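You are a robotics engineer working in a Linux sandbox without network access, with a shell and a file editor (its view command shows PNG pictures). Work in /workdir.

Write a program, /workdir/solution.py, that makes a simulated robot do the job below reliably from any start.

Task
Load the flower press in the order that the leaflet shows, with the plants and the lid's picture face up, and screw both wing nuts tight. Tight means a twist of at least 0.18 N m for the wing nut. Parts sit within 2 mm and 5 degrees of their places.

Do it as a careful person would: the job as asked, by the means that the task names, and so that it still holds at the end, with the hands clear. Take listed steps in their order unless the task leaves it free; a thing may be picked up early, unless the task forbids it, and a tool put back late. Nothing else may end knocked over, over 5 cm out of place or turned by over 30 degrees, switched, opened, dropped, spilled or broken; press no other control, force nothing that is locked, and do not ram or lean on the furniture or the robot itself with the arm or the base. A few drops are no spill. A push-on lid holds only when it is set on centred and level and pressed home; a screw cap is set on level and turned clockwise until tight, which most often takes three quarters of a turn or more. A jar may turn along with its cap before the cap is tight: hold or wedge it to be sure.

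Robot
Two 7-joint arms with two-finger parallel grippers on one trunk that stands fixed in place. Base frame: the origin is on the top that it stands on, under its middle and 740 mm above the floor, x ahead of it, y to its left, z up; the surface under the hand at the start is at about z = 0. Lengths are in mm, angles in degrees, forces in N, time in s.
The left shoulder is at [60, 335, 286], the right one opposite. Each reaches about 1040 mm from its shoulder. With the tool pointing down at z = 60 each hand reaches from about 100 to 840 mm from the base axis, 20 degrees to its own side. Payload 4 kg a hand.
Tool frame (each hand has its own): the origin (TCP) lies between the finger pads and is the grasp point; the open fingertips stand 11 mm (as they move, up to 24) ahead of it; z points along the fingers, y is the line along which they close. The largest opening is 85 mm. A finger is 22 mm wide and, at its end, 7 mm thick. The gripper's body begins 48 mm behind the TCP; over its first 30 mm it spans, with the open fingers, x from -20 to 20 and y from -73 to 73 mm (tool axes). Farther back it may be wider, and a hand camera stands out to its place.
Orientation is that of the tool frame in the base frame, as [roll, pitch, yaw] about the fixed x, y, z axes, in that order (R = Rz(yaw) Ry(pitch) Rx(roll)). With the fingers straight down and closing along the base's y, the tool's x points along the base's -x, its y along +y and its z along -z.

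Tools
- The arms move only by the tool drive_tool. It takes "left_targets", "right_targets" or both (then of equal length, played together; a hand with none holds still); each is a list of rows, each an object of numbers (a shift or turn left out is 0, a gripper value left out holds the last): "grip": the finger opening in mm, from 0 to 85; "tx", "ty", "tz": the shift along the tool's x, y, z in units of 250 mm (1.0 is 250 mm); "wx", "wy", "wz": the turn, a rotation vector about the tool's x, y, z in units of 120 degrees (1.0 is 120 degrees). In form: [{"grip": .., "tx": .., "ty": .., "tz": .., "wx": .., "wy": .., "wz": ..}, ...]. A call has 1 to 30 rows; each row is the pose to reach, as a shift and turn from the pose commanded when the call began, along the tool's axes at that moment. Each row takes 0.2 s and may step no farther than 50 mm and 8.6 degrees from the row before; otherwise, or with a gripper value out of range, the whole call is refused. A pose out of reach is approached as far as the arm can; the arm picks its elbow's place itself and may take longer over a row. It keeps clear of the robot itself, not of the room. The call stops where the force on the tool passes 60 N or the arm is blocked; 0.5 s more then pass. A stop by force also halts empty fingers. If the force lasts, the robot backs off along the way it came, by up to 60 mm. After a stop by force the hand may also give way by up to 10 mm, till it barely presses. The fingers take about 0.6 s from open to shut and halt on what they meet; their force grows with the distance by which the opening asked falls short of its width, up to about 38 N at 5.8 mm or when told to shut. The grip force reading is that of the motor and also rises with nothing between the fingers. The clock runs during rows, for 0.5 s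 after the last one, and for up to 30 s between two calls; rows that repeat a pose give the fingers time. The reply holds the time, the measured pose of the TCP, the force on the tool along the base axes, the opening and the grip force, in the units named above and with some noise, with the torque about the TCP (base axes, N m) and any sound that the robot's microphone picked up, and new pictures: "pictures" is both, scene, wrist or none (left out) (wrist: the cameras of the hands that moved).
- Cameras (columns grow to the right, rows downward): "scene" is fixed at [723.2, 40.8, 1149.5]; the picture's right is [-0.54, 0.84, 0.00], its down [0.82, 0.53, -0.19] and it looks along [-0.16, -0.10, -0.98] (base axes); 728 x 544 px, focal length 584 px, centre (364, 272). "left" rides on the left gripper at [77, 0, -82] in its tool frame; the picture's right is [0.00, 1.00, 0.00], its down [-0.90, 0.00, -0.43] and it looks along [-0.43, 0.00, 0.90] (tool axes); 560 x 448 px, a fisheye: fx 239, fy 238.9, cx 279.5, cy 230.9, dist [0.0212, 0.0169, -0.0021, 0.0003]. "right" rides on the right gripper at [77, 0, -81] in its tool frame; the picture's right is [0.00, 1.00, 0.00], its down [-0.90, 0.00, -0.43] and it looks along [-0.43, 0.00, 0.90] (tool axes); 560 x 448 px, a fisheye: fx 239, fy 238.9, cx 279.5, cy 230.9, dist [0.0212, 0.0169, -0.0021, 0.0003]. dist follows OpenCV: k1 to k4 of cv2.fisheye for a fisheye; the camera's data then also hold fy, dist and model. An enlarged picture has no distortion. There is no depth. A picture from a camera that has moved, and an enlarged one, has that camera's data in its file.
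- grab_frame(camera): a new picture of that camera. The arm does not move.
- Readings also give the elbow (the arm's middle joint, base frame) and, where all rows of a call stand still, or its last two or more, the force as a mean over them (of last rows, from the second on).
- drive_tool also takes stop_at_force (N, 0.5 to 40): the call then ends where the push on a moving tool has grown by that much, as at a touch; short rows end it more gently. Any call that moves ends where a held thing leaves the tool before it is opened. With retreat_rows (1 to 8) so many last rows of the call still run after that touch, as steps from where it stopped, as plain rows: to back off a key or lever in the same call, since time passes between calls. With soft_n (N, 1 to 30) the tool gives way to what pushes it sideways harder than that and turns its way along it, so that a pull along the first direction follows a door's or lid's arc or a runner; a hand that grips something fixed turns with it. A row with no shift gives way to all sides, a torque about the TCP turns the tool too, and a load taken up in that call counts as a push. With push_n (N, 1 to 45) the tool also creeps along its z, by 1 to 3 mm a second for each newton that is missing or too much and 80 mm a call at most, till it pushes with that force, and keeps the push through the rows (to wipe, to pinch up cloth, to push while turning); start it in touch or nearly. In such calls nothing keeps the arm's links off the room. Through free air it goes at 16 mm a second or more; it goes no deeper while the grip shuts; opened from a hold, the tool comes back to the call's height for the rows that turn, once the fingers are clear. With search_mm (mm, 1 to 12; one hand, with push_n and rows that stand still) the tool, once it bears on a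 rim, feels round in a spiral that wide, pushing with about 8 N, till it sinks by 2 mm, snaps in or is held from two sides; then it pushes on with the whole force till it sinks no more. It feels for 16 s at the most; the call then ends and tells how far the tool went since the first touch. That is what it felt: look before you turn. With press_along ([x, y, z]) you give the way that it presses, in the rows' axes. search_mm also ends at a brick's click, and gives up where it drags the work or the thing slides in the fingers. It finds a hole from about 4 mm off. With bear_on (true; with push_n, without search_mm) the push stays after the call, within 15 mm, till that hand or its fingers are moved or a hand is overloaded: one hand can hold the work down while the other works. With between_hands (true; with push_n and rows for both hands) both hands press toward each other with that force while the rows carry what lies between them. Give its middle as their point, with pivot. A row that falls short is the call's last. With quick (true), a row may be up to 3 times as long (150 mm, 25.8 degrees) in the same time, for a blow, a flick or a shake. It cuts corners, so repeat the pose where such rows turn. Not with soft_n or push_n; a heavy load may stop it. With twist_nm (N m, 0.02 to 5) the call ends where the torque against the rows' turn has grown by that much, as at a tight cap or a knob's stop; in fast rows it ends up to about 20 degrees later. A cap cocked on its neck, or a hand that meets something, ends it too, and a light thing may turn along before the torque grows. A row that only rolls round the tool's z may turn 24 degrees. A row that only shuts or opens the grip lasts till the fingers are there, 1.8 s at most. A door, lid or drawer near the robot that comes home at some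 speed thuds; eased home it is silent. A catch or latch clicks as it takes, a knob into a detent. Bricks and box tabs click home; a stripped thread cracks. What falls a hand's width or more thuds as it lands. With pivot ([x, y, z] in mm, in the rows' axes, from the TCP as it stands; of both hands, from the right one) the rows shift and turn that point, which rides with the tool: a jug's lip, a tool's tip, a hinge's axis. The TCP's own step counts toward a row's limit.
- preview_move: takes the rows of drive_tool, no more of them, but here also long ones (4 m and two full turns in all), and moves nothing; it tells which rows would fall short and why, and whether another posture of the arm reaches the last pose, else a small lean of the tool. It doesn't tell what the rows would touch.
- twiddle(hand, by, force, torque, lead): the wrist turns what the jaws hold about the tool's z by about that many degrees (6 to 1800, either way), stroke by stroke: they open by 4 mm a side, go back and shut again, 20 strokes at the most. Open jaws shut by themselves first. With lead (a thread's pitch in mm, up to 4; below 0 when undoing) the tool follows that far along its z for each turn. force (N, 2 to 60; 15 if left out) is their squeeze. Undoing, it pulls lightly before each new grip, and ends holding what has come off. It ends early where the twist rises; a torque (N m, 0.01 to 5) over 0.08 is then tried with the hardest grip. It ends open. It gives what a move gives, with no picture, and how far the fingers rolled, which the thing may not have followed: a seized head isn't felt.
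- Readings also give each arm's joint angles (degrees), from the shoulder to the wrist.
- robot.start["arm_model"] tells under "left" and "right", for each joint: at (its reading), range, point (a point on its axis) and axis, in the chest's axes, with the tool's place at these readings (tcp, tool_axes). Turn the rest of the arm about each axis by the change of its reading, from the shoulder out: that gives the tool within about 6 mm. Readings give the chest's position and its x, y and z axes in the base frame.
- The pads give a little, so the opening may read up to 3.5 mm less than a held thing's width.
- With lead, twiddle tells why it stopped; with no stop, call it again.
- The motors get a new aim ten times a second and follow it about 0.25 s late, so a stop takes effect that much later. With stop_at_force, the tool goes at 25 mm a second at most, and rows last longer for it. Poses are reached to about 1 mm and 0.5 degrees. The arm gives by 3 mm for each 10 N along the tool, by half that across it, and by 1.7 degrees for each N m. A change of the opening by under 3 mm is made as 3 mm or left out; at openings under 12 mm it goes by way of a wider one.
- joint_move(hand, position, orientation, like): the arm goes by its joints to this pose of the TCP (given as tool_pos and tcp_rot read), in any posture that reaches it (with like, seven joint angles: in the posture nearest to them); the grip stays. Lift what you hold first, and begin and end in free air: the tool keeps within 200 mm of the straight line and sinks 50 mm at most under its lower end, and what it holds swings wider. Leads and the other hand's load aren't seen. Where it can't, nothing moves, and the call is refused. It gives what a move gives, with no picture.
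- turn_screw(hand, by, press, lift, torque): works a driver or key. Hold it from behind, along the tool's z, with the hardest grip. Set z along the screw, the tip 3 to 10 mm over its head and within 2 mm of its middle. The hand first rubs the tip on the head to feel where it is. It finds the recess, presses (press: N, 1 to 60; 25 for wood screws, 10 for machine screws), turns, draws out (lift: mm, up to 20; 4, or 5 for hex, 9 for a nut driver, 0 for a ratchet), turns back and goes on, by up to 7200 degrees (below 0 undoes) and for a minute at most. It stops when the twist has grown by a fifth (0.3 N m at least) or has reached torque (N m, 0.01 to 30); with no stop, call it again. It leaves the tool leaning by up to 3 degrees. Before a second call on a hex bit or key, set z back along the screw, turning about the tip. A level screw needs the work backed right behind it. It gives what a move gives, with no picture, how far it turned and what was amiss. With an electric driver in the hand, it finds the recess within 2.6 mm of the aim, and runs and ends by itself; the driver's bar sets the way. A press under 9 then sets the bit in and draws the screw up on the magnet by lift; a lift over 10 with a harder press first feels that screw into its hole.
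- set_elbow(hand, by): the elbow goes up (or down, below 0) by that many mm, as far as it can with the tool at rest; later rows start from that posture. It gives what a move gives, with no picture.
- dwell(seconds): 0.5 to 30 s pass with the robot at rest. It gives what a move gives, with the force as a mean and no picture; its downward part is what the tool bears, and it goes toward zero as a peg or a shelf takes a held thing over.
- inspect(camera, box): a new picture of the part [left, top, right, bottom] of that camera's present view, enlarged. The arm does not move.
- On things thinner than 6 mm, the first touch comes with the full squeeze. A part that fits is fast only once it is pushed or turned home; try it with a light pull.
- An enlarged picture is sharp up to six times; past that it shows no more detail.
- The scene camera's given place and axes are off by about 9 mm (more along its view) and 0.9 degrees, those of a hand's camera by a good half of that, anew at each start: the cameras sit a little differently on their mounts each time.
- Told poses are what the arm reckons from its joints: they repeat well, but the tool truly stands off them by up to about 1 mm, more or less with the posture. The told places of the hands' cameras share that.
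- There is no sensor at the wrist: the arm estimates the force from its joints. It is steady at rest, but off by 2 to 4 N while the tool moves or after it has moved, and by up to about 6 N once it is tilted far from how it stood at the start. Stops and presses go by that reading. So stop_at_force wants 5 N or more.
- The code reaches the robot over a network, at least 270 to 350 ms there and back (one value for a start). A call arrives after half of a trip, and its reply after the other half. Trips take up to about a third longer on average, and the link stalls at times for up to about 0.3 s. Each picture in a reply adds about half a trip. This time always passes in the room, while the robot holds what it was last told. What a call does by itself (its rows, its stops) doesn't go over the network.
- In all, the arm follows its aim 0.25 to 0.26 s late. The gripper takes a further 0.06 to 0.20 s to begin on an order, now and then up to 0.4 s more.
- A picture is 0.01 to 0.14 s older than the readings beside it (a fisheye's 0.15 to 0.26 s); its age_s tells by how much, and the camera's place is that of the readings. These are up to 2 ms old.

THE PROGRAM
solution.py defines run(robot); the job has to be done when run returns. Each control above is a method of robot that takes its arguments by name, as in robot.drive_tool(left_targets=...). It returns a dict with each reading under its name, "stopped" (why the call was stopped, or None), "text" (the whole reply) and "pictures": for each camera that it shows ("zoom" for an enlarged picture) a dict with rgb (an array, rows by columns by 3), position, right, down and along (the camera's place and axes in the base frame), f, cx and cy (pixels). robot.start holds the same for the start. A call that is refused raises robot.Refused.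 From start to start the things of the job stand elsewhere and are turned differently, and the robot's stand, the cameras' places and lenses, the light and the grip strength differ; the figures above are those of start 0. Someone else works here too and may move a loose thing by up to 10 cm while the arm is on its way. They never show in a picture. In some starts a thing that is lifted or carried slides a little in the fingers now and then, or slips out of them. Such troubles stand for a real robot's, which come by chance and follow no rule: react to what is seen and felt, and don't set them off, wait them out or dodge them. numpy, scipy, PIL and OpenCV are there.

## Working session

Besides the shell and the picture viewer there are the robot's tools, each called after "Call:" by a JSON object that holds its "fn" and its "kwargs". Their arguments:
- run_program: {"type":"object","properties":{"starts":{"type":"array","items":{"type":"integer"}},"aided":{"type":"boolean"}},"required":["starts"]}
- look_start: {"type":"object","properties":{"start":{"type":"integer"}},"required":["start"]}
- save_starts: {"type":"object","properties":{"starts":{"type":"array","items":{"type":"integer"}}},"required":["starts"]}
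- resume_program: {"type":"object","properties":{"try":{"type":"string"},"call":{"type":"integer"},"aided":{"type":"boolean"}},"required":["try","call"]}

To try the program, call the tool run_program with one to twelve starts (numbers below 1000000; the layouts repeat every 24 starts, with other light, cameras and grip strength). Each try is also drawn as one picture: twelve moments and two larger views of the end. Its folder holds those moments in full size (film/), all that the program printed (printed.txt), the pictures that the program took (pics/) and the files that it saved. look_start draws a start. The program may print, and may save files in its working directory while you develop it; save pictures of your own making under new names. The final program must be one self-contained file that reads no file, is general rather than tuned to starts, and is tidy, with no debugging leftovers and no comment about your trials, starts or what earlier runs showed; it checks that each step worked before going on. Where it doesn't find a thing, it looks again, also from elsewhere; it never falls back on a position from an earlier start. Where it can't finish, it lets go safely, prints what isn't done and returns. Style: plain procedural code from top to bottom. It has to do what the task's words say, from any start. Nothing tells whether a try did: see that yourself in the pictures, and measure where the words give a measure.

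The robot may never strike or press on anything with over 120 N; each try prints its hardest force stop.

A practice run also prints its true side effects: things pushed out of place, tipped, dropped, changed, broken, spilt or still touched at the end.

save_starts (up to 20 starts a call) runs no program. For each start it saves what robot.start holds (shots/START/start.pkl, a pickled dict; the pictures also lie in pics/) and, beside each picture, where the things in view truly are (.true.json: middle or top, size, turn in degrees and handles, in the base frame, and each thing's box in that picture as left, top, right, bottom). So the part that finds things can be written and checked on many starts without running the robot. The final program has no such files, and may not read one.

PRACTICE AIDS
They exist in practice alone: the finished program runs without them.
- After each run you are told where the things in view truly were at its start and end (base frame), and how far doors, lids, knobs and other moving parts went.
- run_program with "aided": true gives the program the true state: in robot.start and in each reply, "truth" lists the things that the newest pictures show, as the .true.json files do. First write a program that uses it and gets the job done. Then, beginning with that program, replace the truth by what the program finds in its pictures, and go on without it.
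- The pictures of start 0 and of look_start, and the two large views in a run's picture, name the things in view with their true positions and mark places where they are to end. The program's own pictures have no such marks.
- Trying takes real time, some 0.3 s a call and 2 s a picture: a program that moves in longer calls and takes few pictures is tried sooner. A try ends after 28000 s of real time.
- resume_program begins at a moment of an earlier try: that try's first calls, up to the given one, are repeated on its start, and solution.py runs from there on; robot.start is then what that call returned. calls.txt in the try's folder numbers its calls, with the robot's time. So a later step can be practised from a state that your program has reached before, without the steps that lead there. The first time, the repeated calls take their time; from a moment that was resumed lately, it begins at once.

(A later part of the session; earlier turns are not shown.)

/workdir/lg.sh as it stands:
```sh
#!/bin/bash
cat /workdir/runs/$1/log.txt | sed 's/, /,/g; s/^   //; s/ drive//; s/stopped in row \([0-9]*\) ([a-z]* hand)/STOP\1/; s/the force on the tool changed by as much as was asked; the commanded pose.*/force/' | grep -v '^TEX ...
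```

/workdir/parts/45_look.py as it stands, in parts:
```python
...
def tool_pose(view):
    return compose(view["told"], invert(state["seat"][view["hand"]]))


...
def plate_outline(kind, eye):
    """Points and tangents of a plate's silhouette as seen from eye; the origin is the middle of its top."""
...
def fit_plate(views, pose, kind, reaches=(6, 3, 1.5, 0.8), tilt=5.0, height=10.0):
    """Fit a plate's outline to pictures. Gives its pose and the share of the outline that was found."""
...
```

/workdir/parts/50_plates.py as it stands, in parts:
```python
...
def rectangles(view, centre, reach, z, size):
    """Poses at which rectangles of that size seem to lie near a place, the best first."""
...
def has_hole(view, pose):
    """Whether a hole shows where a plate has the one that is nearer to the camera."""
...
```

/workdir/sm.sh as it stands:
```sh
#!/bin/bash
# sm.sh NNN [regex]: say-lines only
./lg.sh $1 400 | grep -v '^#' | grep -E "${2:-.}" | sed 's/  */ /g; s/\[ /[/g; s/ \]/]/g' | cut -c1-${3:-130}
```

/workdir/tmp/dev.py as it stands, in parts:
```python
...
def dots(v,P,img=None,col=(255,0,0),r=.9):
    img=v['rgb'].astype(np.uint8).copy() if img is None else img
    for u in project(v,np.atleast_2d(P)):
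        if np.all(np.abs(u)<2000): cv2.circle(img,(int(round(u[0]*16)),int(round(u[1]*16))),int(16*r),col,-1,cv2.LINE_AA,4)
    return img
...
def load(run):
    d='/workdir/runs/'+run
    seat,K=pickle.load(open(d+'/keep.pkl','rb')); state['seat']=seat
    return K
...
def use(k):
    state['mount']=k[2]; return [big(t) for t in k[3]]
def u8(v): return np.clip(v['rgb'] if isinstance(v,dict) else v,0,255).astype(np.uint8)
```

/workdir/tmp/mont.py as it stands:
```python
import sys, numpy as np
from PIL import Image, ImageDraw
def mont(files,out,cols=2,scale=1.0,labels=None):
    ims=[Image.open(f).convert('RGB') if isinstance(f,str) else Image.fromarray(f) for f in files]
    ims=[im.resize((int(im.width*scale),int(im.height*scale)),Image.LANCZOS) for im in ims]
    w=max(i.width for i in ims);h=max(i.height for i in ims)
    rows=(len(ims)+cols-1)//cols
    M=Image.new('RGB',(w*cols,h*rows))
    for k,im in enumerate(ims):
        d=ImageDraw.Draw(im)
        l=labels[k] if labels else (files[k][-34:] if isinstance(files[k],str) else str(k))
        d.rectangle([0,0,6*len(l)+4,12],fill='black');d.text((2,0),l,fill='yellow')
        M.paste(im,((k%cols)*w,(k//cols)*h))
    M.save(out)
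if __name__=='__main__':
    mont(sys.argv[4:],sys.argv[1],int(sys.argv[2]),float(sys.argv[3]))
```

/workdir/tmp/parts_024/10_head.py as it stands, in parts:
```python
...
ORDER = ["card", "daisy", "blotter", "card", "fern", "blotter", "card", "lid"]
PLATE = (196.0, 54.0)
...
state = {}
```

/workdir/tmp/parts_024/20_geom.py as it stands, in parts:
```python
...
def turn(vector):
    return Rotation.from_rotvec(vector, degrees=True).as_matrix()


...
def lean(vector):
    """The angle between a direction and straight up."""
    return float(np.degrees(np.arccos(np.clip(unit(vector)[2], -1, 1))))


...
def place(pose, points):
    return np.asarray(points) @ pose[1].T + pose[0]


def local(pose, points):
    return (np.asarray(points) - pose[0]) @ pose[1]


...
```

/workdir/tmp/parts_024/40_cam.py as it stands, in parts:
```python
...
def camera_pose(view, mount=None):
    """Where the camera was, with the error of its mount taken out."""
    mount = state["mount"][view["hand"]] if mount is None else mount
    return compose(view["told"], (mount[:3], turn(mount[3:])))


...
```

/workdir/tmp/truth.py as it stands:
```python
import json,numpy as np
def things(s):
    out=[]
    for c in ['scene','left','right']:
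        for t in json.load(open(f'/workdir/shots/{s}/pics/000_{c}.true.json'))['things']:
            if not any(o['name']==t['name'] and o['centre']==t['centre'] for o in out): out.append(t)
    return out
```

Call:
{"fn": "run_program", "kwargs": {"starts": [10,16,23,25,22,6,8,12,7,20]}}

```text
start 10: the program ran to its end; ended at 443 s after 307 calls; force stops 0; side effects: none; picture: runs/025_start10/film.png
truly, at the start (base frame, mm): flower press base middle [443.0, -34.0, 30.0], turned 84.0 degrees; corrugated card middle [415.0, -304.0, 20.0], turned 88.0 degrees; daisy sheet middle [579.0, -309.0, 20.0], turned 88.0 degrees; blotter middle [333.0, -301.0, 20.0], turned 88.0 degrees; corrugated card middle [585.0, 229.0, 20.0], turned 94.0 degrees; fern sheet middle [421.0, 217.0, 20.0], turned 94.0 degrees; blotter middle [503.0, 223.0, 20.0], turned 94.0 degrees; corrugated card middle [497.0, -307.0, 20.0], turned 88.0 degrees; press lid middle [340.0, 211.0, 24.0], turned 94.0 degrees; brass washer middle [537.0, -441.0, 20.0], turned 88.0 degrees; brass washer middle [538.0, 359.0, 20.0], turned 94.0 degrees; wing nut middle [462.0, -438.0, 19.0], turned 178.0 degrees; wing nut middle [461.0, 384.0, 8.0], turned 74.0 degrees; fern sheet board middle [460.0, 247.0, 11.0], turned 94.0 degrees; daisy sheet board middle [456.0, -332.0, 11.0], turned 88.0 degrees; flower press leaflet middle [168.0, -48.0, 133.0], turned 90.0 degrees
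truly, at the end (base frame, mm): flower press base middle [445.0, -35.0, 30.0], turned 83.0 degrees; corrugated card middle [445.0, -35.0, 16.0], turned 83.0 degrees; daisy sheet middle [445.0, -35.0, 19.0], turned 83.0 degrees; blotter middle [445.0, -35.0, 22.0], turned 83.0 degrees; corrugated card middle [445.0, -34.0, 35.0], turned 84.0 degrees; fern sheet middle [445.0, -34.0, 29.0], turned 84.0 degrees; blotter middle [445.0, -34.0, 32.0], turned 84.0 degrees; corrugated card middle [445.0, -35.0, 26.0], turned 83.0 degrees; press lid middle [445.0, -34.0, 43.0], turned 83.0 degrees; brass washer middle [537.0, -441.0, 20.0], turned 88.0 degrees; brass washer middle [538.0, 359.0, 20.0], turned 94.0 degrees; wing nut middle [462.0, -438.0, 19.0], turned 178.0 degrees; wing nut middle [461.0, 384.0, 8.0], turned 74.0 degrees; daisy sheet board middle [456.0, -332.0, 11.0], turned 88.0 degrees; fern sheet board middle [460.0, 247.0, 11.0], turned 94.0 degrees
Not done: left washer, right washer, left nut, right nut, last check of the left nut.

start 16: the program ran to its end; ended at 737 s after 420 calls; force stops 0; side effects: none; picture: runs/025_start16/film.png
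truly, at the start (base frame, mm): flower press base middle [454.0, -12.0, 30.0], turned 104.0 degrees; corrugated card middle [472.0, -262.0, 20.0], turned 88.0 degrees; daisy sheet middle [636.0, -269.0, 20.0], turned 88.0 degrees; blotter middle [390.0, -259.0, 20.0], turned 88.0 degrees; corrugated card middle [631.0, 280.0, 20.0], turned 92.0 degrees; fern sheet middle [467.0, 273.0, 20.0], turned 92.0 degrees; blotter middle [549.0, 276.0, 20.0], turned 92.0 degrees; corrugated card middle [554.0, -266.0, 20.0], turned 88.0 degrees; press lid middle [385.0, 269.0, 24.0], turned 92.0 degrees; brass washer middle [593.0, -400.0, 20.0], turned 88.0 degrees; brass washer middle [587.0, 411.0, 20.0], turned 92.0 degrees; wing nut middle [480.0, -413.0, 16.0], turned 33.0 degrees; wing nut middle [482.0, 423.0, 15.0], turned 26.0 degrees; daisy sheet board middle [512.0, -291.0, 11.0], turned 88.0 degrees; flower press leaflet middle [227.0, 15.0, 133.0], turned 89.0 degrees; fern sheet board middle [507.0, 302.0, 11.0], turned 92.0 degrees
truly, at the end (base frame, mm): flower press base middle [455.0, -11.0, 30.0], turned 104.0 degrees; corrugated card middle [454.0, -11.0, 16.0], turned 104.0 degrees; daisy sheet middle [455.0, -11.0, 19.0], turned 104.0 degrees; blotter middle [455.0, -11.0, 22.0], turned 104.0 degrees; corrugated card middle [532.0, 203.0, 18.0], turned 102.0 degrees; fern sheet middle [454.0, -11.0, 29.0], turned 104.0 degrees; blotter middle [455.0, -11.0, 32.0], turned 104.0 degrees; corrugated card middle [455.0, -11.0, 26.0], turned 104.0 degrees; press lid middle [385.0, 269.0, 24.0], turned 92.0 degrees; brass washer middle [593.0, -400.0, 20.0], turned 88.0 degrees; brass washer middle [587.0, 411.0, 20.0], turned 92.0 degrees; wing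 nut middle [478.0, -414.0, 15.0], turned 33.0 degrees; wing nut middle [482.0, 423.0, 15.0], turned 26.0 degrees; fern sheet board middle [507.0, 302.0, 11.0], turned 92.0 degrees; daisy sheet board middle [512.0, -291.0, 11.0], turned 88.0 degrees
Not done: card, lid, left washer, right washer, left nut, right nut, last check of the left nut.

start 23: the program ran to its end; ended at 526 s after 299 calls; force stops 0; side effects: none; picture: runs/025_start23/film.png
truly, at the start (base frame, mm): flower press base middle [490.0, 21.0, 30.0], turned 104.0 degrees; corrugated card middle [472.0, -264.0, 20.0], turned 90.0 degrees; daisy sheet middle [636.0, -265.0, 20.0], turned 90.0 degrees; blotter middle [390.0, -264.0, 20.0], turned 90.0 degrees; corrugated card middle [628.0, 263.0, 20.0], turned 90.0 degrees; fern sheet middle [464.0, 263.0, 20.0], turned 90.0 degrees; blotter middle [546.0, 263.0, 20.0], turned 90.0 degrees; corrugated card middle [554.0, -265.0, 20.0], turned 90.0 degrees; press lid middle [343.0, 316.0, 19.0], turned -132.0 degrees; brass washer middle [598.0, -398.0, 20.0], turned 90.0 degrees; brass washer middle [590.0, 396.0, 20.0], turned 90.0 degrees; wing nut middle [669.0, -430.0, 7.0], turned 104.0 degrees; wing nut middle [515.0, 396.0, 19.0], turned -180.0 degrees; fern sheet board middle [505.0, 290.0, 11.0], turned 90.0 degrees; flower press leaflet middle [212.0, -30.0, 133.0], turned 91.0 degrees; daisy sheet board middle [513.0, -291.0, 11.0], turned 90.0 degrees
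truly, at the end (base frame, mm): flower press base middle [488.0, 21.0, 30.0], turned 104.0 degrees; corrugated card middle [488.0, 21.0, 16.0], turned 104.0 degrees; blotter middle [487.0, 21.0, 22.0], turned 104.0 degrees; corrugated card middle [628.0, 263.0, 20.0], turned 90.0 degrees; fern sheet middle [487.0, 21.0, 29.0], turned 104.0 degrees; blotter middle [533.0, 19.0, 19.0], turned 104.0 degrees; corrugated card middle [487.0, 21.0, 26.0], turned 104.0 degrees; press lid middle [343.0, 316.0, 19.0], turned -132.0 degrees; brass washer middle [598.0, -398.0, 20.0], turned 90.0 degrees; brass washer middle [590.0, 396.0, 20.0], turned 90.0 degrees; wing nut middle [669.0, -430.0, 7.0], turned 104.0 degrees; wing nut middle [515.0, 396.0, 19.0], turned -180.0 degrees; fern sheet board middle [505.0, 290.0, 11.0], turned 90.0 degrees; daisy sheet board middle [513.0, -291.0, 11.0], turned 90.0 degrees
Not done: blotter, card, lid, left washer, right washer, left nut, right nut, last check of the left nut.

start 25: the program ran to its end; ended at 558 s after 373 calls; force stops 0; side effects: none; picture: runs/025_start25/film.png
truly, at the start (base frame, mm): flower press base middle [480.0, 34.0, 30.0], turned 105.0 degrees; corrugated card middle [467.0, -262.0, 20.0], turned 90.0 degrees; daisy sheet middle [631.0, -263.0, 20.0], turned 90.0 degrees; blotter middle [385.0, -261.0, 20.0], turned 90.0 degrees; corrugated card middle [628.0, 263.0, 20.0], turned 90.0 degrees; fern sheet middle [464.0, 263.0, 20.0], turned 90.0 degrees; blotter middle [546.0, 263.0, 20.0], turned 90.0 degrees; corrugated card middle [549.0, -262.0, 20.0], turned 90.0 degrees; press lid middle [382.0, 263.0, 24.0], turned 90.0 degrees; brass washer middle [592.0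, -395.0, 20.0], turned 90.0 degrees; brass washer middle [590.0, 396.0, 20.0], turned 90.0 degrees; wing nut middle [517.0, -395.0, 19.0], turned 180.0 degrees; wing nut middle [420.0, 401.0, 16.0], turned 158.0 degrees; fern sheet board middle [505.0, 290.0, 11.0], turned 90.0 degrees; daisy sheet board middle [508.0, -289.0, 11.0], turned 90.0 degrees; flower press leaflet middle [226.0, -67.0, 133.0], turned 91.0 degrees
truly, at the end (base frame, mm): flower press base middle [481.0, 34.0, 30.0], turned 105.0 degrees; corrugated card middle [482.0, 34.0, 16.0], turned 105.0 degrees; daisy sheet middle [481.0, 34.0, 19.0], turned 105.0 degrees; corrugated card middle [482.0, 34.0, 35.0], turned 105.0 degrees; fern sheet middle [481.0, 34.0, 29.0], turned 105.0 degrees; corrugated card middle [481.0, 35.0, 26.0], turned 105.0 degrees; press lid middle [481.0, 34.0, 43.0], turned 105.0 degrees; brass washer middle [592.0, -395.0, 20.0], turned 90.0 degrees; brass washer middle [590.0, 396.0, 20.0], turned 90.0 degrees; wing nut middle [517.0, -395.0, 19.0], turned 180.0 degrees; wing nut middle [422.0, 400.0, 15.0], turned 158.0 degrees; fern sheet board middle [505.0, 290.0, 11.0], turned 90.0 degrees; daisy sheet board middle [508.0, -289.0, 11.0], turned 90.0 degrees
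Not done: left washer, right washer, left nut, right nut, last check of the left nut.

start 22: the program ran to its end; ended at 834 s after 494 calls; force stops 0; side effects: flower press leaflet is still touched; picture: runs/025_start22/film.png
truly, at the start (base frame, mm): flower press base middle [461.0, 23.0, 30.0], turned 81.0 degrees; corrugated card middle [464.0, -263.0, 20.0], turned 90.0 degrees; daisy sheet middle [628.0, -263.0, 20.0], turned 90.0 degrees; blotter middle [382.0, -263.0, 20.0], turned 90.0 degrees; corrugated card middle [628.0, 263.0, 20.0], turned 90.0 degrees; fern sheet middle [464.0, 263.0, 20.0], turned 90.0 degrees; blotter middle [546.0, 263.0, 20.0], turned 90.0 degrees; corrugated card middle [546.0, -263.0, 20.0], turned 90.0 degrees; press lid middle [403.0, 273.0, 22.0], turned 90.0 degrees; brass washer middle [590.0, -396.0, 20.0], turned 90.0 degrees; brass washer middle [590.0, 396.0, 20.0], turned 90.0 degrees; wing nut middle [453.0, -450.0, 7.0], turned 110.0 degrees; wing nut middle [432.0, 426.0, 7.0], turned 20.0 degrees; fern sheet board middle [505.0, 290.0, 11.0], turned 90.0 degrees; daisy sheet board middle [505.0, -290.0, 11.0], turned 90.0 degrees; flower press leaflet middle [224.0, 12.0, 133.0], turned 89.0 degrees
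truly, at the end (base frame, mm): flower press base middle [460.0, 22.0, 30.0], turned 81.0 degrees; corrugated card middle [460.0, 21.0, 16.0], turned 81.0 degrees; daisy sheet middle [460.0, 22.0, 19.0], turned 81.0 degrees; blotter middle [460.0, 22.0, 22.0], turned 82.0 degrees; corrugated card middle [460.0, 22.0, 35.0], turned 81.0 degrees; fern sheet middle [460.0, 22.0, 29.0], turned 81.0 degrees; blotter middle [460.0, 21.0, 32.0], turned 81.0 degrees; corrugated card middle [460.0, 22.0, 26.0], turned 81.0 degrees; press lid middle [461.0, 21.0, 43.0], turned 81.0 degrees; brass washer middle [590.0, -396.0, 20.0], turned 90.0 degrees; brass washer middle [590.0, 396.0, 20.0], turned 90.0 degrees; wing nut middle [453.0, -450.0, 7.0], turned 110.0 degrees; wing nut middle [433.0, 426.0, 7.0], turned 20.0 degrees; fern sheet board middle [505.0, 290.0, 11.0], turned 90.0 degrees; daisy sheet board middle [505.0, -290.0, 11.0], turned 90.0 degrees
Not done: left washer, right washer, left nut, right nut, last check of the left nut.

start 6: the program ran to its end; ended at 1363 s after 745 calls; force stops 0; side effects: none; picture: runs/025_start6/film.png
truly, at the start (base frame, mm): flower press base middle [445.0, -56.0, 30.0], turned 70.0 degrees; corrugated card middle [424.0, -328.0, 20.0], turned 96.0 degrees; daisy sheet middle [587.0, -310.0, 20.0], turned 96.0 degrees; blotter middle [342.0, -336.0, 20.0], turned 96.0 degrees; corrugated card middle [578.0, 213.0, 20.0], turned 90.0 degrees; fern sheet middle [414.0, 213.0, 20.0], turned 90.0 degrees; blotter middle [496.0, 213.0, 20.0], turned 90.0 degrees; corrugated card middle [505.0, -319.0, 20.0], turned 96.0 degrees; press lid middle [332.0, 213.0, 24.0], turned 90.0 degrees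; brass washer middle [563.0, -446.0, 20.0], turned 96.0 degrees; brass washer middle [540.0, 346.0, 20.0], turned 90.0 degrees; wing nut middle [497.0, -473.0, 15.0], turned -76.0 degrees; wing nut middle [424.0, 359.0, 16.0], turned -97.0 degrees; daisy sheet board middle [467.0, -350.0, 11.0], turned 96.0 degrees; fern sheet board middle [455.0, 240.0, 11.0], turned 90.0 degrees; flower press leaflet middle [180.0, -32.0, 133.0], turned 89.0 degrees
truly, at the end (base frame, mm): flower press base middle [446.0, -57.0, 30.0], turned 69.0 degrees; corrugated card middle [528.0, -70.0, 27.0], turned 69.0 degrees; daisy sheet middle [445.0, -58.0, 19.0], turned 69.0 degrees; blotter middle [445.0, -58.0, 22.0], turned 69.0 degrees; corrugated card middle [446.0, -58.0, 26.0], turned 69.0 degrees; fern sheet middle [446.0, -57.0, 29.0], turned 69.0 degrees; blotter middle [446.0, -57.0, 32.0], turned 69.0 degrees; corrugated card middle [445.0, -58.0, 16.0], turned 69.0 degrees; press lid middle [332.0, 213.0, 24.0], turned 90.0 degrees; brass washer middle [563.0, -446.0, 20.0], turned 96.0 degrees; brass washer middle [540.0, 346.0, 20.0], turned 90.0 degrees; wing nut middle [497.0, -473.0, 15.0], turned -76.0 degrees; wing nut middle [425.0, 361.0, 15.0], turned -97.0 degrees; daisy sheet board middle [467.0, -350.0, 11.0], turned 96.0 degrees; fern sheet board middle [455.0, 240.0, 11.0], turned 90.0 degrees
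Not done: card, lid, left washer, right washer, left nut, right nut, last check of the left nut.

start 8: the program ran to its end; ended at 533 s after 239 calls; force stops 0; side effects: none; picture: runs/025_start8/film.png
truly, at the start (base frame, mm): flower press base middle [466.0, -3.0, 30.0], turned 115.0 degrees; corrugated card middle [468.0, -292.0, 20.0], turned 92.0 degrees; daisy sheet middle [632.0, -288.0, 20.0], turned 92.0 degrees; blotter middle [386.0, -295.0, 20.0], turned 92.0 degrees; corrugated card middle [631.0, 259.0, 20.0], turned 88.0 degrees; fern sheet middle [467.0, 266.0, 20.0], turned 88.0 degrees; blotter middle [549.0, 263.0, 20.0], turned 88.0 degrees; corrugated card middle [550.0, -290.0, 20.0], turned 92.0 degrees; press lid middle [396.0, 267.0, 24.0], turned 88.0 degrees; brass washer middle [598.0, -422.0, 20.0], turned 92.0 degrees; brass washer middle [599.0, 394.0, 20.0], turned 88.0 degrees; wing nut middle [549.0, -421.0, 16.0], turned 41.0 degrees; wing nut middle [432.0, 415.0, 15.0], turned -21.0 degrees; daisy sheet board middle [509.0, -318.0, 11.0], turned 92.0 degrees; fern sheet board middle [509.0, 291.0, 11.0], turned 88.0 degrees; flower press leaflet middle [214.0, -42.0, 133.0], turned 90.0 degrees
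truly, at the end (base frame, mm): flower press base middle [466.0, -3.0, 30.0], turned 115.0 degrees; corrugated card middle [465.0, -4.0, 16.0], turned 115.0 degrees; daisy sheet middle [528.0, -47.0, 14.0], turned 115.0 degrees; blotter middle [386.0, -295.0, 20.0], turned 92.0 degrees; corrugated card middle [631.0, 259.0, 20.0], turned 88.0 degrees; fern sheet middle [467.0, 266.0, 20.0], turned 88.0 degrees; blotter middle [549.0, 263.0, 20.0], turned 88.0 degrees; corrugated card middle [550.0, -290.0, 20.0], turned 92.0 degrees; press lid middle [396.0, 267.0, 24.0], turned 88.0 degrees; brass washer middle [598.0, -422.0, 20.0], turned 92.0 degrees; brass washer middle [599.0, 394.0, 20.0], turned 88.0 degrees; wing nut middle [548.0, -422.0, 15.0], turned 41.0 degrees; wing nut middle [432.0, 415.0, 15.0], turned -21.0 degrees; daisy sheet board middle [509.0, -318.0, 11.0], turned 92.0 degrees; fern sheet board middle [509.0, 291.0, 11.0], turned 88.0 degrees
Not done: daisy, blotter, card, fern, blotter, card, lid, left washer, right washer, left nut, right nut, last check of the left nut.

start 12: the program ran to its end; ended at 455 s after 323 calls; force stops 0; side effects: none; picture: runs/025_start12/film.png
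truly, at the start (base frame, mm): flower press base middle [480.0, -43.0, 30.0], turned 84.0 degrees; corrugated card middle [424.0, -319.0, 20.0], turned 91.0 degrees; daisy sheet middle [588.0, -314.0, 20.0], turned 91.0 degrees; blotter middle [342.0, -321.0, 20.0], turned 91.0 degrees; corrugated card middle [581.0, 214.0, 20.0], turned 90.0 degrees; fern sheet middle [417.0, 216.0, 20.0], turned 90.0 degrees; blotter middle [499.0, 215.0, 20.0], turned 90.0 degrees; corrugated card middle [506.0, -316.0, 20.0], turned 91.0 degrees; press lid middle [261.0, 247.0, 17.0], turned 22.0 degrees; brass washer middle [553.0, -448.0, 20.0], turned 91.0 degrees; brass washer middle [544.0, 348.0, 20.0], turned 90.0 degrees; wing nut middle [425.0, -497.0, 6.0], turned -11.0 degrees; wing nut middle [416.0, 356.0, 15.0], turned -92.0 degrees; fern sheet board middle [458.0, 242.0, 11.0], turned 90.0 degrees; daisy sheet board middle [466.0, -344.0, 11.0], turned 91.0 degrees; flower press leaflet middle [171.0, -49.0, 133.0], turned 94.0 degrees
truly, at the end (base frame, mm): flower press base middle [479.0, -44.0, 30.0], turned 84.0 degrees; corrugated card middle [478.0, -44.0, 26.0], turned 84.0 degrees; daisy sheet middle [479.0, -43.0, 19.0], turned 84.0 degrees; blotter middle [479.0, -44.0, 22.0], turned 83.0 degrees; corrugated card middle [479.0, -43.0, 35.0], turned 84.0 degrees; fern sheet middle [479.0, -43.0, 29.0], turned 84.0 degrees; blotter middle [479.0, -43.0, 32.0], turned 84.0 degrees; corrugated card middle [479.0, -44.0, 16.0], turned 84.0 degrees; press lid middle [480.0, -43.0, 43.0], turned -96.0 degrees; brass washer middle [553.0, -448.0, 20.0], turned 91.0 degrees; brass washer middle [544.0, 348.0, 20.0], turned 90.0 degrees; wing nut middle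 [425.0, -497.0, 6.0], turned -11.0 degrees; wing nut middle [416.0, 356.0, 15.0], turned -92.0 degrees; daisy sheet board middle [466.0, -344.0, 11.0], turned 91.0 degrees; fern sheet board middle [458.0, 242.0, 11.0], turned 90.0 degrees
Not done: left washer, right washer, left nut, right nut, last check of the left nut.

start 7: the program ran to its end; ended at 1561 s after 927 calls; force stops 0; side effects: none; picture: runs/025_start7/film.png
truly, at the start (base frame, mm): flower press base middle [442.0, 71.0, 30.0], turned 108.0 degrees; corrugated card middle [422.0, -234.0, 20.0], turned 88.0 degrees; daisy sheet middle [586.0, -240.0, 20.0], turned 88.0 degrees; blotter middle [340.0, -232.0, 20.0], turned 88.0 degrees; corrugated card middle [578.0, 313.0, 20.0], turned 90.0 degrees; fern sheet middle [414.0, 313.0, 20.0], turned 90.0 degrees; blotter middle [496.0, 313.0, 20.0], turned 90.0 degrees; corrugated card middle [504.0, -237.0, 20.0], turned 88.0 degrees; press lid middle [253.0, 366.0, 17.0], turned -19.0 degrees; brass washer middle [544.0, -372.0, 20.0], turned 88.0 degrees; brass washer middle [540.0, 446.0, 20.0], turned 90.0 degrees; wing nut middle [469.0, -369.0, 19.0], turned 178.0 degrees; wing nut middle [387.0, 458.0, 15.0], turned -147.0 degrees; fern sheet board middle [455.0, 340.0, 11.0], turned 90.0 degrees; flower press leaflet middle [170.0, 32.0, 133.0], turned 90.0 degrees; daisy sheet board middle [462.0, -263.0, 11.0], turned 88.0 degrees
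truly, at the end (base frame, mm): flower press base middle [443.0, 73.0, 30.0], turned 109.0 degrees; corrugated card middle [442.0, 73.0, 35.0], turned 109.0 degrees; daisy sheet middle [442.0, 73.0, 19.0], turned 109.0 degrees; blotter middle [443.0, 73.0, 22.0], turned 109.0 degrees; corrugated card middle [442.0, 72.0, 16.0], turned 109.0 degrees; fern sheet middle [442.0, 73.0, 29.0], turned 109.0 degrees; blotter middle [442.0, 73.0, 32.0], turned 109.0 degrees; corrugated card middle [443.0, 73.0, 26.0], turned -71.0 degrees; press lid middle [443.0, 72.0, 43.0], turned -71.0 degrees; brass washer middle [544.0, -372.0, 20.0], turned 88.0 degrees; brass washer middle [539.0, 450.0, 20.0], turned 91.0 degrees; wing nut middle [469.0, -369.0, 19.0], turned 178.0 degrees; wing nut middle [386.0, 460.0, 15.0], turned -146.0 degrees; fern sheet board middle [455.0, 343.0, 11.0], turned 91.0 degrees; daisy sheet board middle [462.0, -263.0, 11.0], turned 88.0 degrees
Not done: left washer, right washer, left nut, right nut, last check of the left nut.

start 20: the program ran to its end; ended at 737 s after 419 calls; force stops 0; side effects: none; picture: runs/025_start20/film.png
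truly, at the start (base frame, mm): flower press base middle [479.0, -9.0, 30.0], turned 96.0 degrees; corrugated card middle [474.0, -266.0, 20.0], turned 91.0 degrees; daisy sheet middle [638.0, -264.0, 20.0], turned 91.0 degrees; blotter middle [392.0, -267.0, 20.0], turned 91.0 degrees; corrugated card middle [631.0, 265.0, 20.0], turned 92.0 degrees; fern sheet middle [467.0, 259.0, 20.0], turned 92.0 degrees; blotter middle [549.0, 262.0, 20.0], turned 92.0 degrees; corrugated card middle [556.0, -265.0, 20.0], turned 91.0 degrees; press lid middle [385.0, 257.0, 24.0], turned 92.0 degrees; brass washer middle [601.0, -398.0, 20.0], turned 91.0 degrees; brass washer middle [589.0, 397.0, 20.0], turned 92.0 degrees; wing nut middle [513.0, -434.0, 6.0], turned 20.0 degrees; wing nut middle [432.0, 399.0, 16.0], turned 127.0 degrees; fern sheet board middle [507.0, 288.0, 11.0], turned 92.0 degrees; flower press leaflet middle [207.0, -35.0, 133.0], turned 88.0 degrees; daisy sheet board middle [515.0, -292.0, 11.0], turned 91.0 degrees
truly, at the end (base frame, mm): flower press base middle [479.0, -9.0, 30.0], turned 96.0 degrees; corrugated card middle [556.0, -54.0, 27.0], turned 96.0 degrees; daisy sheet middle [480.0, -10.0, 19.0], turned 96.0 degrees; blotter middle [479.0, -9.0, 22.0], turned 96.0 degrees; corrugated card middle [479.0, -8.0, 26.0], turned 96.0 degrees; fern sheet middle [479.0, -9.0, 29.0], turned 96.0 degrees; blotter middle [479.0, -10.0, 32.0], turned 96.0 degrees; corrugated card middle [480.0, -9.0, 16.0], turned 96.0 degrees; press lid middle [385.0, 257.0, 24.0], turned 92.0 degrees; brass washer middle [601.0, -398.0, 20.0], turned 91.0 degrees; brass washer middle [589.0, 397.0, 20.0], turned 92.0 degrees; wing nut middle [513.0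, -434.0, 6.0], turned 20.0 degrees; wing nut middle [433.0, 398.0, 15.0], turned 127.0 degrees; daisy sheet board middle [515.0, -292.0, 11.0], turned 91.0 degrees; fern sheet board middle [507.0, 288.0, 11.0], turned 92.0 degrees
Not done: card, lid, left washer, right washer, left nut, right nut, last check of the left nut.
```

```bash
cd /workdir && F='bolt|spacing|press\?|held|ends|entered|seated|rise|cal '; for s in 8 23; do echo "== $s"; ./sm.sh 025_start$s '.' 120 | grep -v -E "$F" | tac | awk '/DROP|FAILED/{n++} n<1' | tac | head -24; done; ./sm.sh 025_start23 'DROP|bolt|press\?' 100 | tail -12
```

```text
== 8
[101 160s] plate daisy [533.13 -43.26 14.46] 113.41 27.17
[102 160s] plate card [550.67 -292.36 20.4] 91.38 0.7
[107 180s] close daisy [532.26 -43.21 14.13] 113.73 25.16 1.0
[107 180s] grasp [530.03 -35.45 26.86] -66.28 12.58 -39.35
[110 191s] drag [537.76 -40.8 14.13] [45.78 20.11 -0.] [0.84 0.2 1.08]
[115 205s] close daisy [531.09 -43.95 14.47] 113.89 25.59 1.0
[115 205s] grasp [528.82 -36.19 27.11] -66.11 12.79 -40.74
[118 215s] drag [536.58 -41.52 14.47] [45.72 20.23 -0.] [1.42 0.02 1.14]
[123 228s] close daisy [530.07 -44.63 14.43] 114.25 26.05 1.0
[123 228s] grasp [534.31 -51.52 26.98] 114.27 13.03 -41.94
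TEXT right hand out of reach,approached as far as the arm can: row 4 (row 4: joint 7 at its end (1 is at the shoulder); 
TEXT right hand out of reach,approached as far as the arm can: row 1 (row 1: joint 6,7 at its end (1 is at the shoulder)
TEXT the right upper arm leant on something,up to 57 N | hardest press of base,trunk or arm so far: 63 N | stops so far:
[128 239s] between -31.54 [0.23 2.72 -4.18] 0.94
[128 239s] MISSED 58.0
TEXT the right upper arm leant on something,up to 52 N | hardest press of base,trunk or arm so far: 63 N | stops so far:
TEXT the right upper arm leant on something,up to 52 N | hardest press of base,trunk or arm so far: 63 N | stops so far:
TEXT the right upper arm leant on something,up to 30 N | hardest press of base,trunk or arm so far: 63 N | stops so far:
TEXT hardest press of base,trunk or arm so far: 63 N | stops so far: 2
[134 248s] close daisy [529.72 -44.7 14.63] 114.26 25.09 1.0
[134 248s] grasp [524.15 -29.69 27.39] -65.73 12.55 -42.08
TEXT hardest press of base,trunk or arm so far: 63 N | stops so far: 2
TEXT hardest press of base,trunk or arm so far: 63 N | stops so far: 2
TEXT hardest press of base,trunk or arm so far: 63 N | stops so far: 2 | STOP12: force
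== 23
[219 327s] plate fern [484.97 19.62 33.05] 103.71 0.59
[220 327s] plate card [605.23 236.37 61.85] 91.58 6.18
[221 327s] plate card [628.72 262.14 23.84] 89.74 0.82
[225 344s] beside 1 -22
[227 347s] beside -1 -5
[231 357s] drag [533.65 32.78 20.] [48.53 12.03 0.] [1.85 -0.18 4.82]
[236 371s] beside -1 -4
[240 381s] drag [533.65 32.78 20.] [48.53 12.03 0.] [3.35 2.52 3.12]
[245 395s] beside -1 -5
[249 405s] drag [533.65 32.78 20.] [48.53 12.03 0.] [3.75 1.42 2.12]
[261 433s] plate lid [342.51 316.22 20.24] 48.08 12.7
[272 458s] plate card [568.82 282.54 9.89] 89.56 2.27
[298 519s] plate fern [485.9 19.05 34.43] 104.3 5.23
[299 526s] END ['blotter','card','lid','left washer','right washer','left nut','right nut','last check of the left nut']
[136 204s] bolt [0.01 0.21 0.] 0.76
[147 222s] bolt [-0.29 -0.13 0.] 0.73
[149 225s] bolt [-0.06 0.21 0.] 0.75
[161 239s] bolt [0.2 -0.83 0.] 0.64
[162 239s] bolt [-0.3 0.24 0.] 0.76
[186 282s] bolt [-0.75 0.32 0.] 0.79
[188 285s] bolt [-0.7 -0.06 0.] 0.77
[200 299s] bolt [0.27 -0.09 -0.] 0.75
[201 299s] bolt [0.57 -0.23 0.] 0.69
[212 317s] bolt [-0.01 -0.11 0.] 0.78
[214 321s] DROP plate [532.9,24.5,91.6]
[223 342s] bolt [-0.27 -0.08 0.] 0.65
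```

```bash
cd /workdir && ./lg.sh 025_start8 260 | awk '/^#103 /{f=1} /^#136 /{f=0} f' | grep -v '^TEXT hardest' | sed 's/ M\[[^]]*\]//' | cut -c1-210
```

```text
#103 r [521.2,-43.6,173.1] [-179.9,-0.1,79.7] F[0.3,1.4,-1.9] w66.0/0.0 J[21,40,-18,77,13,66,39]  
#104 r [521.3,-23.7,131.7] [175.1,1.8,-15.5] F[-0.5,0.3,-0.9] w66.0/0.1 J[38,45,7,72,-3,68,-47]  
#105 r [521.3,-13.1,85.4] [166.5,-1.0,-66.3] F[-0.4,1.5,-1.6] w66.0/0.1 J[41,56,17,60,-15,79,-91]  
[107 180s] close daisy [532.26 -43.21  14.13] 113.73 25.16 1.0
[107 180s] grasp [530.03 -35.45  26.86] -66.28 12.58 -39.35
#108 r [537.8,-41.1,83.7] [179.8,-0.1,23.6] F[-1.2,3.2,-1.7] w0.0/23.7 J[29,46,-4,80,4,54,-11]  
#109 r [537.6,-40.9,57.8] [179.8,-0.1,23.6] F[-2.0,3.4,0.0] w0.0/24.0 J[29,48,-4,81,4,51,-11]  
#110 r [538.6,-40.6,39.5] [179.8,-0.1,23.6] F[0.6,2.5,-1.0] w0.0/24.1 J[29,50,-4,81,4,49,-11] {'stop_at_force': 5} STOP12: force
[110 191s] drag [537.76 -40.8   14.13] [45.78 20.11 -0.  ] [0.84 0.2  1.08]
#111 r [577.2,-22.7,23.9] [179.9,0.0,23.6] F[-6.5,-1.3,5.5] w0.0/24.4 J[29,56,-4,70,4,54,-10] {'push_n': 7} 
#112 r [577.9,-23.0,79.4] [179.8,-0.1,23.5] F[-0.8,1.2,-1.7] w0.0/23.7 J[29,52,-4,68,4,60,-10]  
#113 r [531.2,-35.5,82.3] [167.7,0.4,-66.2] F[-1.1,2.1,-1.1] w65.6/0.1 J[38,55,16,64,-15,76,-88]  
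[115 205s] close daisy [531.09 -43.95  14.47] 113.89 25.59 1.0
[115 205s] grasp [528.82 -36.19  27.11] -66.11 12.79 -40.74
#116 r [537.3,-42.2,78.9] [-179.8,-0.1,24.1] F[-3.0,2.2,-1.1] w0.0/23.2 J[28,47,-6,80,5,53,-10]  
#117 r [537.6,-41.9,54.0] [-179.8,-0.1,24.0] F[-0.9,1.7,-1.6] w0.0/24.4 J[28,49,-5,81,5,50,-11]  
#118 r [538.0,-41.5,39.9] [-179.8,-0.1,24.0] F[-1.5,1.4,0.7] w0.0/23.9 J[28,50,-5,81,5,49,-11] {'stop_at_force': 5} STOP9: force
[118 215s] drag [536.58 -41.52  14.47] [45.72 20.23 -0.  ] [1.42 0.02 1.14]
#119 r [576.9,-23.8,24.0] [-179.9,0.0,24.0] F[-6.1,-0.3,6.0] w0.0/23.6 J[28,56,-5,71,5,53,-10] {'push_n': 7} 
#120 r [578.0,-23.9,79.6] [-179.8,-0.2,24.0] F[-0.3,1.1,-1.5] w0.0/23.5 J[28,52,-5,69,5,60,-9]  
#121 r [529.7,-36.1,82.6] [167.4,-0.1,-66.1] F[0.9,1.1,-1.2] w66.0/0.0 J[38,55,16,64,-14,76,-89]  
[123 228s] close daisy [530.07 -44.63  14.43] 114.25 26.05 1.0
[123 228s] grasp [534.31 -51.52  26.98] 114.27 13.03 -41.94
#124 r [535.1,-43.2,61.9] [-179.0,-12.7,-160.1] F[-0.5,1.8,-2.4] w58.0/0.0 J[46,60,37,64,-31,78,-171]  
#125 r [540.1,-43.9,68.3] [-174.7,-10.7,175.7] F[-0.3,2.0,-2.6] w58.0/0.0 J[58,80,91,65,-76,105,-176]  STOP4: the arm was blocked (upper arm on something outside); the commanded pose is now the measured one
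TEXT right hand out of reach,approached as far as the arm can: row 4 (row 4: joint 7 at its end (1 is at the shoulder); short by 2.0 mm and 6.0 degrees) | the right upper arm leant on something,up to 61 N | har
#126 r [543.1,-41.1,78.6] [-175.5,-10.1,175.4] F[-1.8,1.8,-0.7] w58.0/0.2 J[58,81,95,65,-79,108,-176]  STOP1: the arm was blocked (upper arm on something outside); the commanded pose is now the measured one
TEXT right hand out of reach,approached as far as the arm can: row 1 (row 1: joint 6,7 at its end (1 is at the shoulder); short by 3.0 mm and 7.0 degrees) | the right upper arm leant on something,up to 65 N | h
#127 r [540.9,-42.6,60.9] [-175.8,-9.9,175.3] F[-0.5,3.0,-1.3] w58.0/0.1 J[59,81,91,67,-77,104,-175] {'stop_at_force': 6} 
TEXT the right upper arm leant on something,up to 57 N | hardest press of base,trunk or arm so far: 63 N | stops so far: 2
[128 239s] between -31.54 [ 0.23  2.72 -4.18] 0.94
[128 239s] MISSED 58.0
#129 r [540.4,-41.9,61.1] [-175.8,-9.9,175.4] F[-0.6,3.1,-1.2] w58.0/0.0 J[59,81,91,67,-77,104,-175]  
TEXT the right upper arm leant on something,up to 52 N | hardest press of base,trunk or arm so far: 63 N | stops so far: 2
#130 r [539.3,-41.3,119.9] [-175.7,-9.9,175.5] F[-2.2,1.7,-3.5] w58.0/0.0 J[58,79,98,64,-78,112,-175]  
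TEXT the right upper arm leant on something,up to 52 N | hardest press of base,trunk or arm so far: 63 N | stops so far: 2
#131 r [535.4,-36.0,111.3] [156.7,-6.7,-88.3] F[1.2,1.8,-2.5] w66.0/0.1 J[44,70,58,42,-50,109,-99]  
TEXT the right upper arm leant on something,up to 30 N | hardest press of base,trunk or arm so far: 63 N | stops so far: 2
#132 r [534.7,-34.0,90.7] [154.1,0.2,-65.7] F[-1.5,1.1,-3.3] w66.0/0.0 J[44,73,56,38,-48,110,-78]  
[134 248s] close daisy [529.72 -44.7   14.63] 114.26 25.09 1.0
[134 248s] grasp [524.15 -29.69  27.39] -65.73 12.55 -42.08
#135 r [535.5,-42.3,83.7] [-179.7,-0.1,24.2] F[0.4,4.0,-0.4] w0.0/27.8 J[54,51,43,82,-37,62,20]  
```

```bash
cd /workdir && for s in 10 16 25 22 6 12 7 20; do echo "== $s"; ./sm.sh 025_start$s 'DROP|FAILED|drag|close |MISSED|beside|leant' 110 | sed 's/^\[\([0-9]*\) [0-9]*s\] /\1 /; s/[][]//g' | awk '/ close /{c=sprintf("%s %.0f,%.0f,%.0f l%.0f",$3,$4,$5,$6,$8); if(f){printf " > %s",c}; next} /DROP/{printf "\n %s DROP %s",$1,$4; f=1; d=1; next} /FAILED/{if(!d) printf "\n %s SLIP",$1; d=0; f=1; next} / drag /{printf " DRAG%.0f",sqrt($6*$6+$7*$7); next} /MISSED/{printf " MISS"; next} /beside/{printf " b%s",$4; next} /leant/{printf " LEANT"}' | cut -c1-520; echo; done
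```

```text
== 10

== 16

 240 SLIP

== 25

 92 SLIP > daisy 591,-170,23 l16 > blotter 384,-261,21 l0 > card 545,-261,22 l1 > fern 465,264,21 l0 > blotter 547,264,21 l1 > card 628,264,22 l0 > lid 383,264,29 l1

== 22

 70 DROP 459.4,14.7,90.0 > card 516,16,12 l18 > card 514,16,11 l15 DRAG43 > card 513,17,10 l16 DRAG44 > card 512,17,10 l16 MISS > card 512,16,12 l17 DRAG45 > card 511,17,11 l17 DRAG46 > card 510,17,12 l17 DRAG47 > card 509,17,12 l18 MISS > card 510,17,12 l18 DRAG48 > card 509,17,13 l18 DRAG48 > card 508,17,13 l18 DRAG49 > card 507,17,13 l19 MISS > card 507,17,12 l18 DRAG49 > card 507,17,13 l19 DRAG49 > card 506,17,13 l19 DRAG49 > card 506,17,13 l19 > daisy 628,-263,21 l1 > blotter 382,-263,22 l0 > blotter 382,-262,

== 6

 64 SLIP b-22 b13 DRAG41 b11 DRAG43 b10 DRAG44 > card 444,-54,19 l5 > card 444,-54,19 l5 > card 444,-54,19 l5 b-22 b9 DRAG45 b7 DRAG47 b-22 > card 505,-320,22 l0 > daisy 587,-311,21 l0
 407 SLIP > daisy 584,-311,21 l1 > blotter 342,-337,21 l0 > card 578,213,22 l1
 506 DROP 513.6,-29.4,92.2 > card 530,-2,6 l4 MISS > card 530,-2,5 l4 MISS > card 530,-2,6 l4 MISS > card 530,-2,6 l4 > fern 414,213,21 l0 > blotter 496,213,20 l0 > card 544,-100,4 l0
 672 DROP 457.5,-65.3,92.9 b-22 b13 DRAG41 b-22

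== 12

== 7

 70 DROP 445.9,63.3,89.2 b-22 b-22 > card 578,314,22 l0 > card 578,314,21 l0
 107 DROP 553.0,142.7,190.0 b-22 b-22 > card 549,135,14 l6 > daisy 586,-240,21 l1 > blotter 340,-231,21 l0
 262 DROP 445.4,64.1,80.8 > blotter 442,76,58 l21 MISS > blotter 441,72,46 l12 MISS LEANT > blotter 443,76,61 l27 MISS > blotter 441,72,46 l13
 332 SLIP > blotter 442,72,27 l5
 423 SLIP > blotter 442,73,28 l5 > card 504,-235,23 l1
 510 DROP 513.0,-17.7,98.0 b-22 b4 DRAG50 b9 DRAG45 b20 DRAG34 > card 521,39,12 l17 DRAG33 > card 520,39,12 l17 DRAG34 > card 520,39,13 l16 MISS > card 521,39,13 l14 DRAG33 > card 521,39,13 l15 DRAG33 > card 522,40,13 l14 DRAG32 > card 550,51,8 l1 DRAG4 > card 554,53,9 l0 MISS > card 554,53,9 l1
 688 DROP 479.8,25.8,98.1 b-22 b23 DRAG31 b23 DRAG31 b-22 > card 522,86,7 l6 DRAG21 > card 541,87,7 l6 b-22 b-22 > card 541,87,8 l8 > fern 415,316,21 l0 > blotter 497,316,21 l0 > card 566,115,4 l0 > lid 251,368,22 l6

== 20

 65 DROP 529.7,-26.4,91.2 > card 534,-57,12 l18 DRAG48 > card 533,-57,12 l19 DRAG49 > card 532,-57,12 l19 MISS > card 532,-57,14 l19 DRAG50 > card 531,-57,13 l20 DRAG50 b-22 b-22 > card 557,-266,22 l1 > daisy 639,-265,21 l1 > blotter 393,-267,21 l0
 228 SLIP > blotter 480,-7,25 l1 b-22 b-22 > card 632,265,22 l0 > fern 468,260,21 l0 > blotter 550,262,21 l0 b-22 b-22
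```

```bash
cd /workdir && ./sm.sh 025_start16 '.' 110 | awk '{n=substr($1,2)+0} n>=232' | grep -v -E 'bolt' | head -24;  python3 - <<'E'
import sys; sys.path.insert(0,'tmp')
from dev import *
ims=[];lab=[]
for run,lo,hi,tags,n in (('025_start16',240,250,('survey',),2),('025_start20',120,175,('beside','survey'),4),('025_start6',672,745,('beside',),4),('025_start6',64,130,('beside',),2)):
    K=load(run); c=0
    for k in K:
        if lo<=k[1]<=hi and k[0] in tags:
            a=use(k); vs=a[0] if isinstance(a[0],list) else [a[0]]
            for v in vs[:2 if '16' in run else 1]:
                if c<n: ims.append(u8(v)[:330,60:500]); lab.append(f'{run[4:]} {k[0]} #{k[1]}'); c+=1
mont(ims,'tmp/m.png',4,0.8,lab)
E
```

```text
[233 319s] close card [631.16 280.47 21.83] 92.28 0.16 1.0
[233 319s] grasp [630.88 288.47 35.18] 87.72 0.16 60.0
[237 325s] between 6.62 [-0.21 -0.07 0.09] 0.99
[240 331s] FAILED to thread card
[245 336s] plate card [531.52 203.1 20.93] 101.84 10.99
[246 336s] plate lid [385.74 270.11 30.18] 92.48 0.4
[247 336s] plate blotter [454.1 -9.44 28.54] 104.18 2.27
[248 336s] plate lid [304.41 127.58 25.28] 87.06 14.91
[255 359s] plate card [531.84 203.6 19.61] 101.76 10.37
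[256 359s] plate lid [385.78 270.19 29.77] 92.45 0.46
[257 359s] plate blotter [454.82 -12.05 30.09] 103.81 0.26
[264 381s] plate card [531.93 203.84 18.58] 101.61 9.84
[265 381s] plate lid [385.47 270.2 29.44] 92.4 0.22
[266 381s] plate blotter [454.68 -12.37 29.86] 103.85 0.48
[273 404s] plate card [531.29 203.18 21.08] 101.88 11.16
[274 404s] plate lid [385.74 270.07 30.28] 92.44 0.92
[275 404s] plate blotter [454.69 -4.01 41.04] 103.53 1.53
[282 425s] plate card [531.86 203.44 19.66] 101.75 10.23
[283 425s] plate lid [385.75 270.15 29.79] 92.46 0.07
[284 425s] plate blotter [453.78 -9.8 27.91] 104.24 2.47
[291 446s] plate card [531.61 203.21 20.69] 101.92 11.02
[292 446s] plate lid [385.88 270.19 30.25] 92.47 0.61
[293 446s] plate blotter [454.8 -11.89 30.58] 103.8 0.47
[300 467s] plate card [531.75 203.51 19.61] 101.7 10.21
```

View /workdir/tmp/m.png

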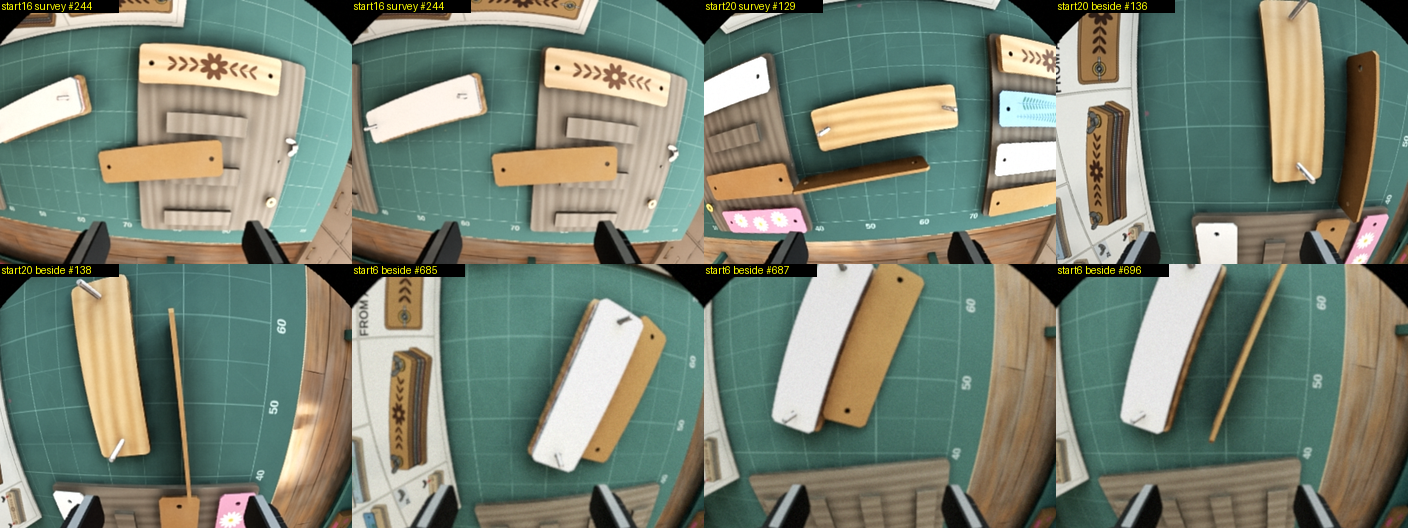

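```bash
cd /workdir && cat > tmp/k3.py <<'E'
from dev import *
K=load('025_start16'); state['press']=(np.array([455,-11,14.]),turn(104*Z)); state['plates']=[]; state['stack']=ORDER[:6]
ims=[]
for k in K:
    if k[0]=='hover' and 245<k[1]<262:
        v,pose=use(k); print(k[1],pose[0],tool_pose(v)[0])
        for z in (7,21,28):
            g=rectangles(v,pose[0],130,z,PLATE); print(z,[(a[0].round(),round(float(a[2]),2)) for a in g])
        p,s=fit_plate([v],pose,'card',(8,5,3,1.5)); print('direct',p[0],lean(p[1][:,2]),s,has_hole(v,p))
        ims.append(dots(v,place(p,plate_outline('card',local(p,camera_pose(v)[0]))[0])))
mont(ims,'tmp/m.png',2,1.0)
E
python3 tmp/k3.py
```

```text
250 [531.52 203.1   20.93] [529.41 208.98  97.52]
7 []
21 []
28 [(array([530., 209.,  28.]), 0.58), (array([454., 302.,  28.]), 0.54)]
direct [531.87 203.64  19.92] 9.485314419190045 1.0 True
259 [531.84 203.6   19.61] [529.78 209.26  96.5 ]
7 []
21 []
28 [(array([531., 208.,  28.]), 0.59), (array([453., 302.,  28.]), 0.54)]
direct [531.83 203.53  20.14] 9.319779713151952 1.0 True
```

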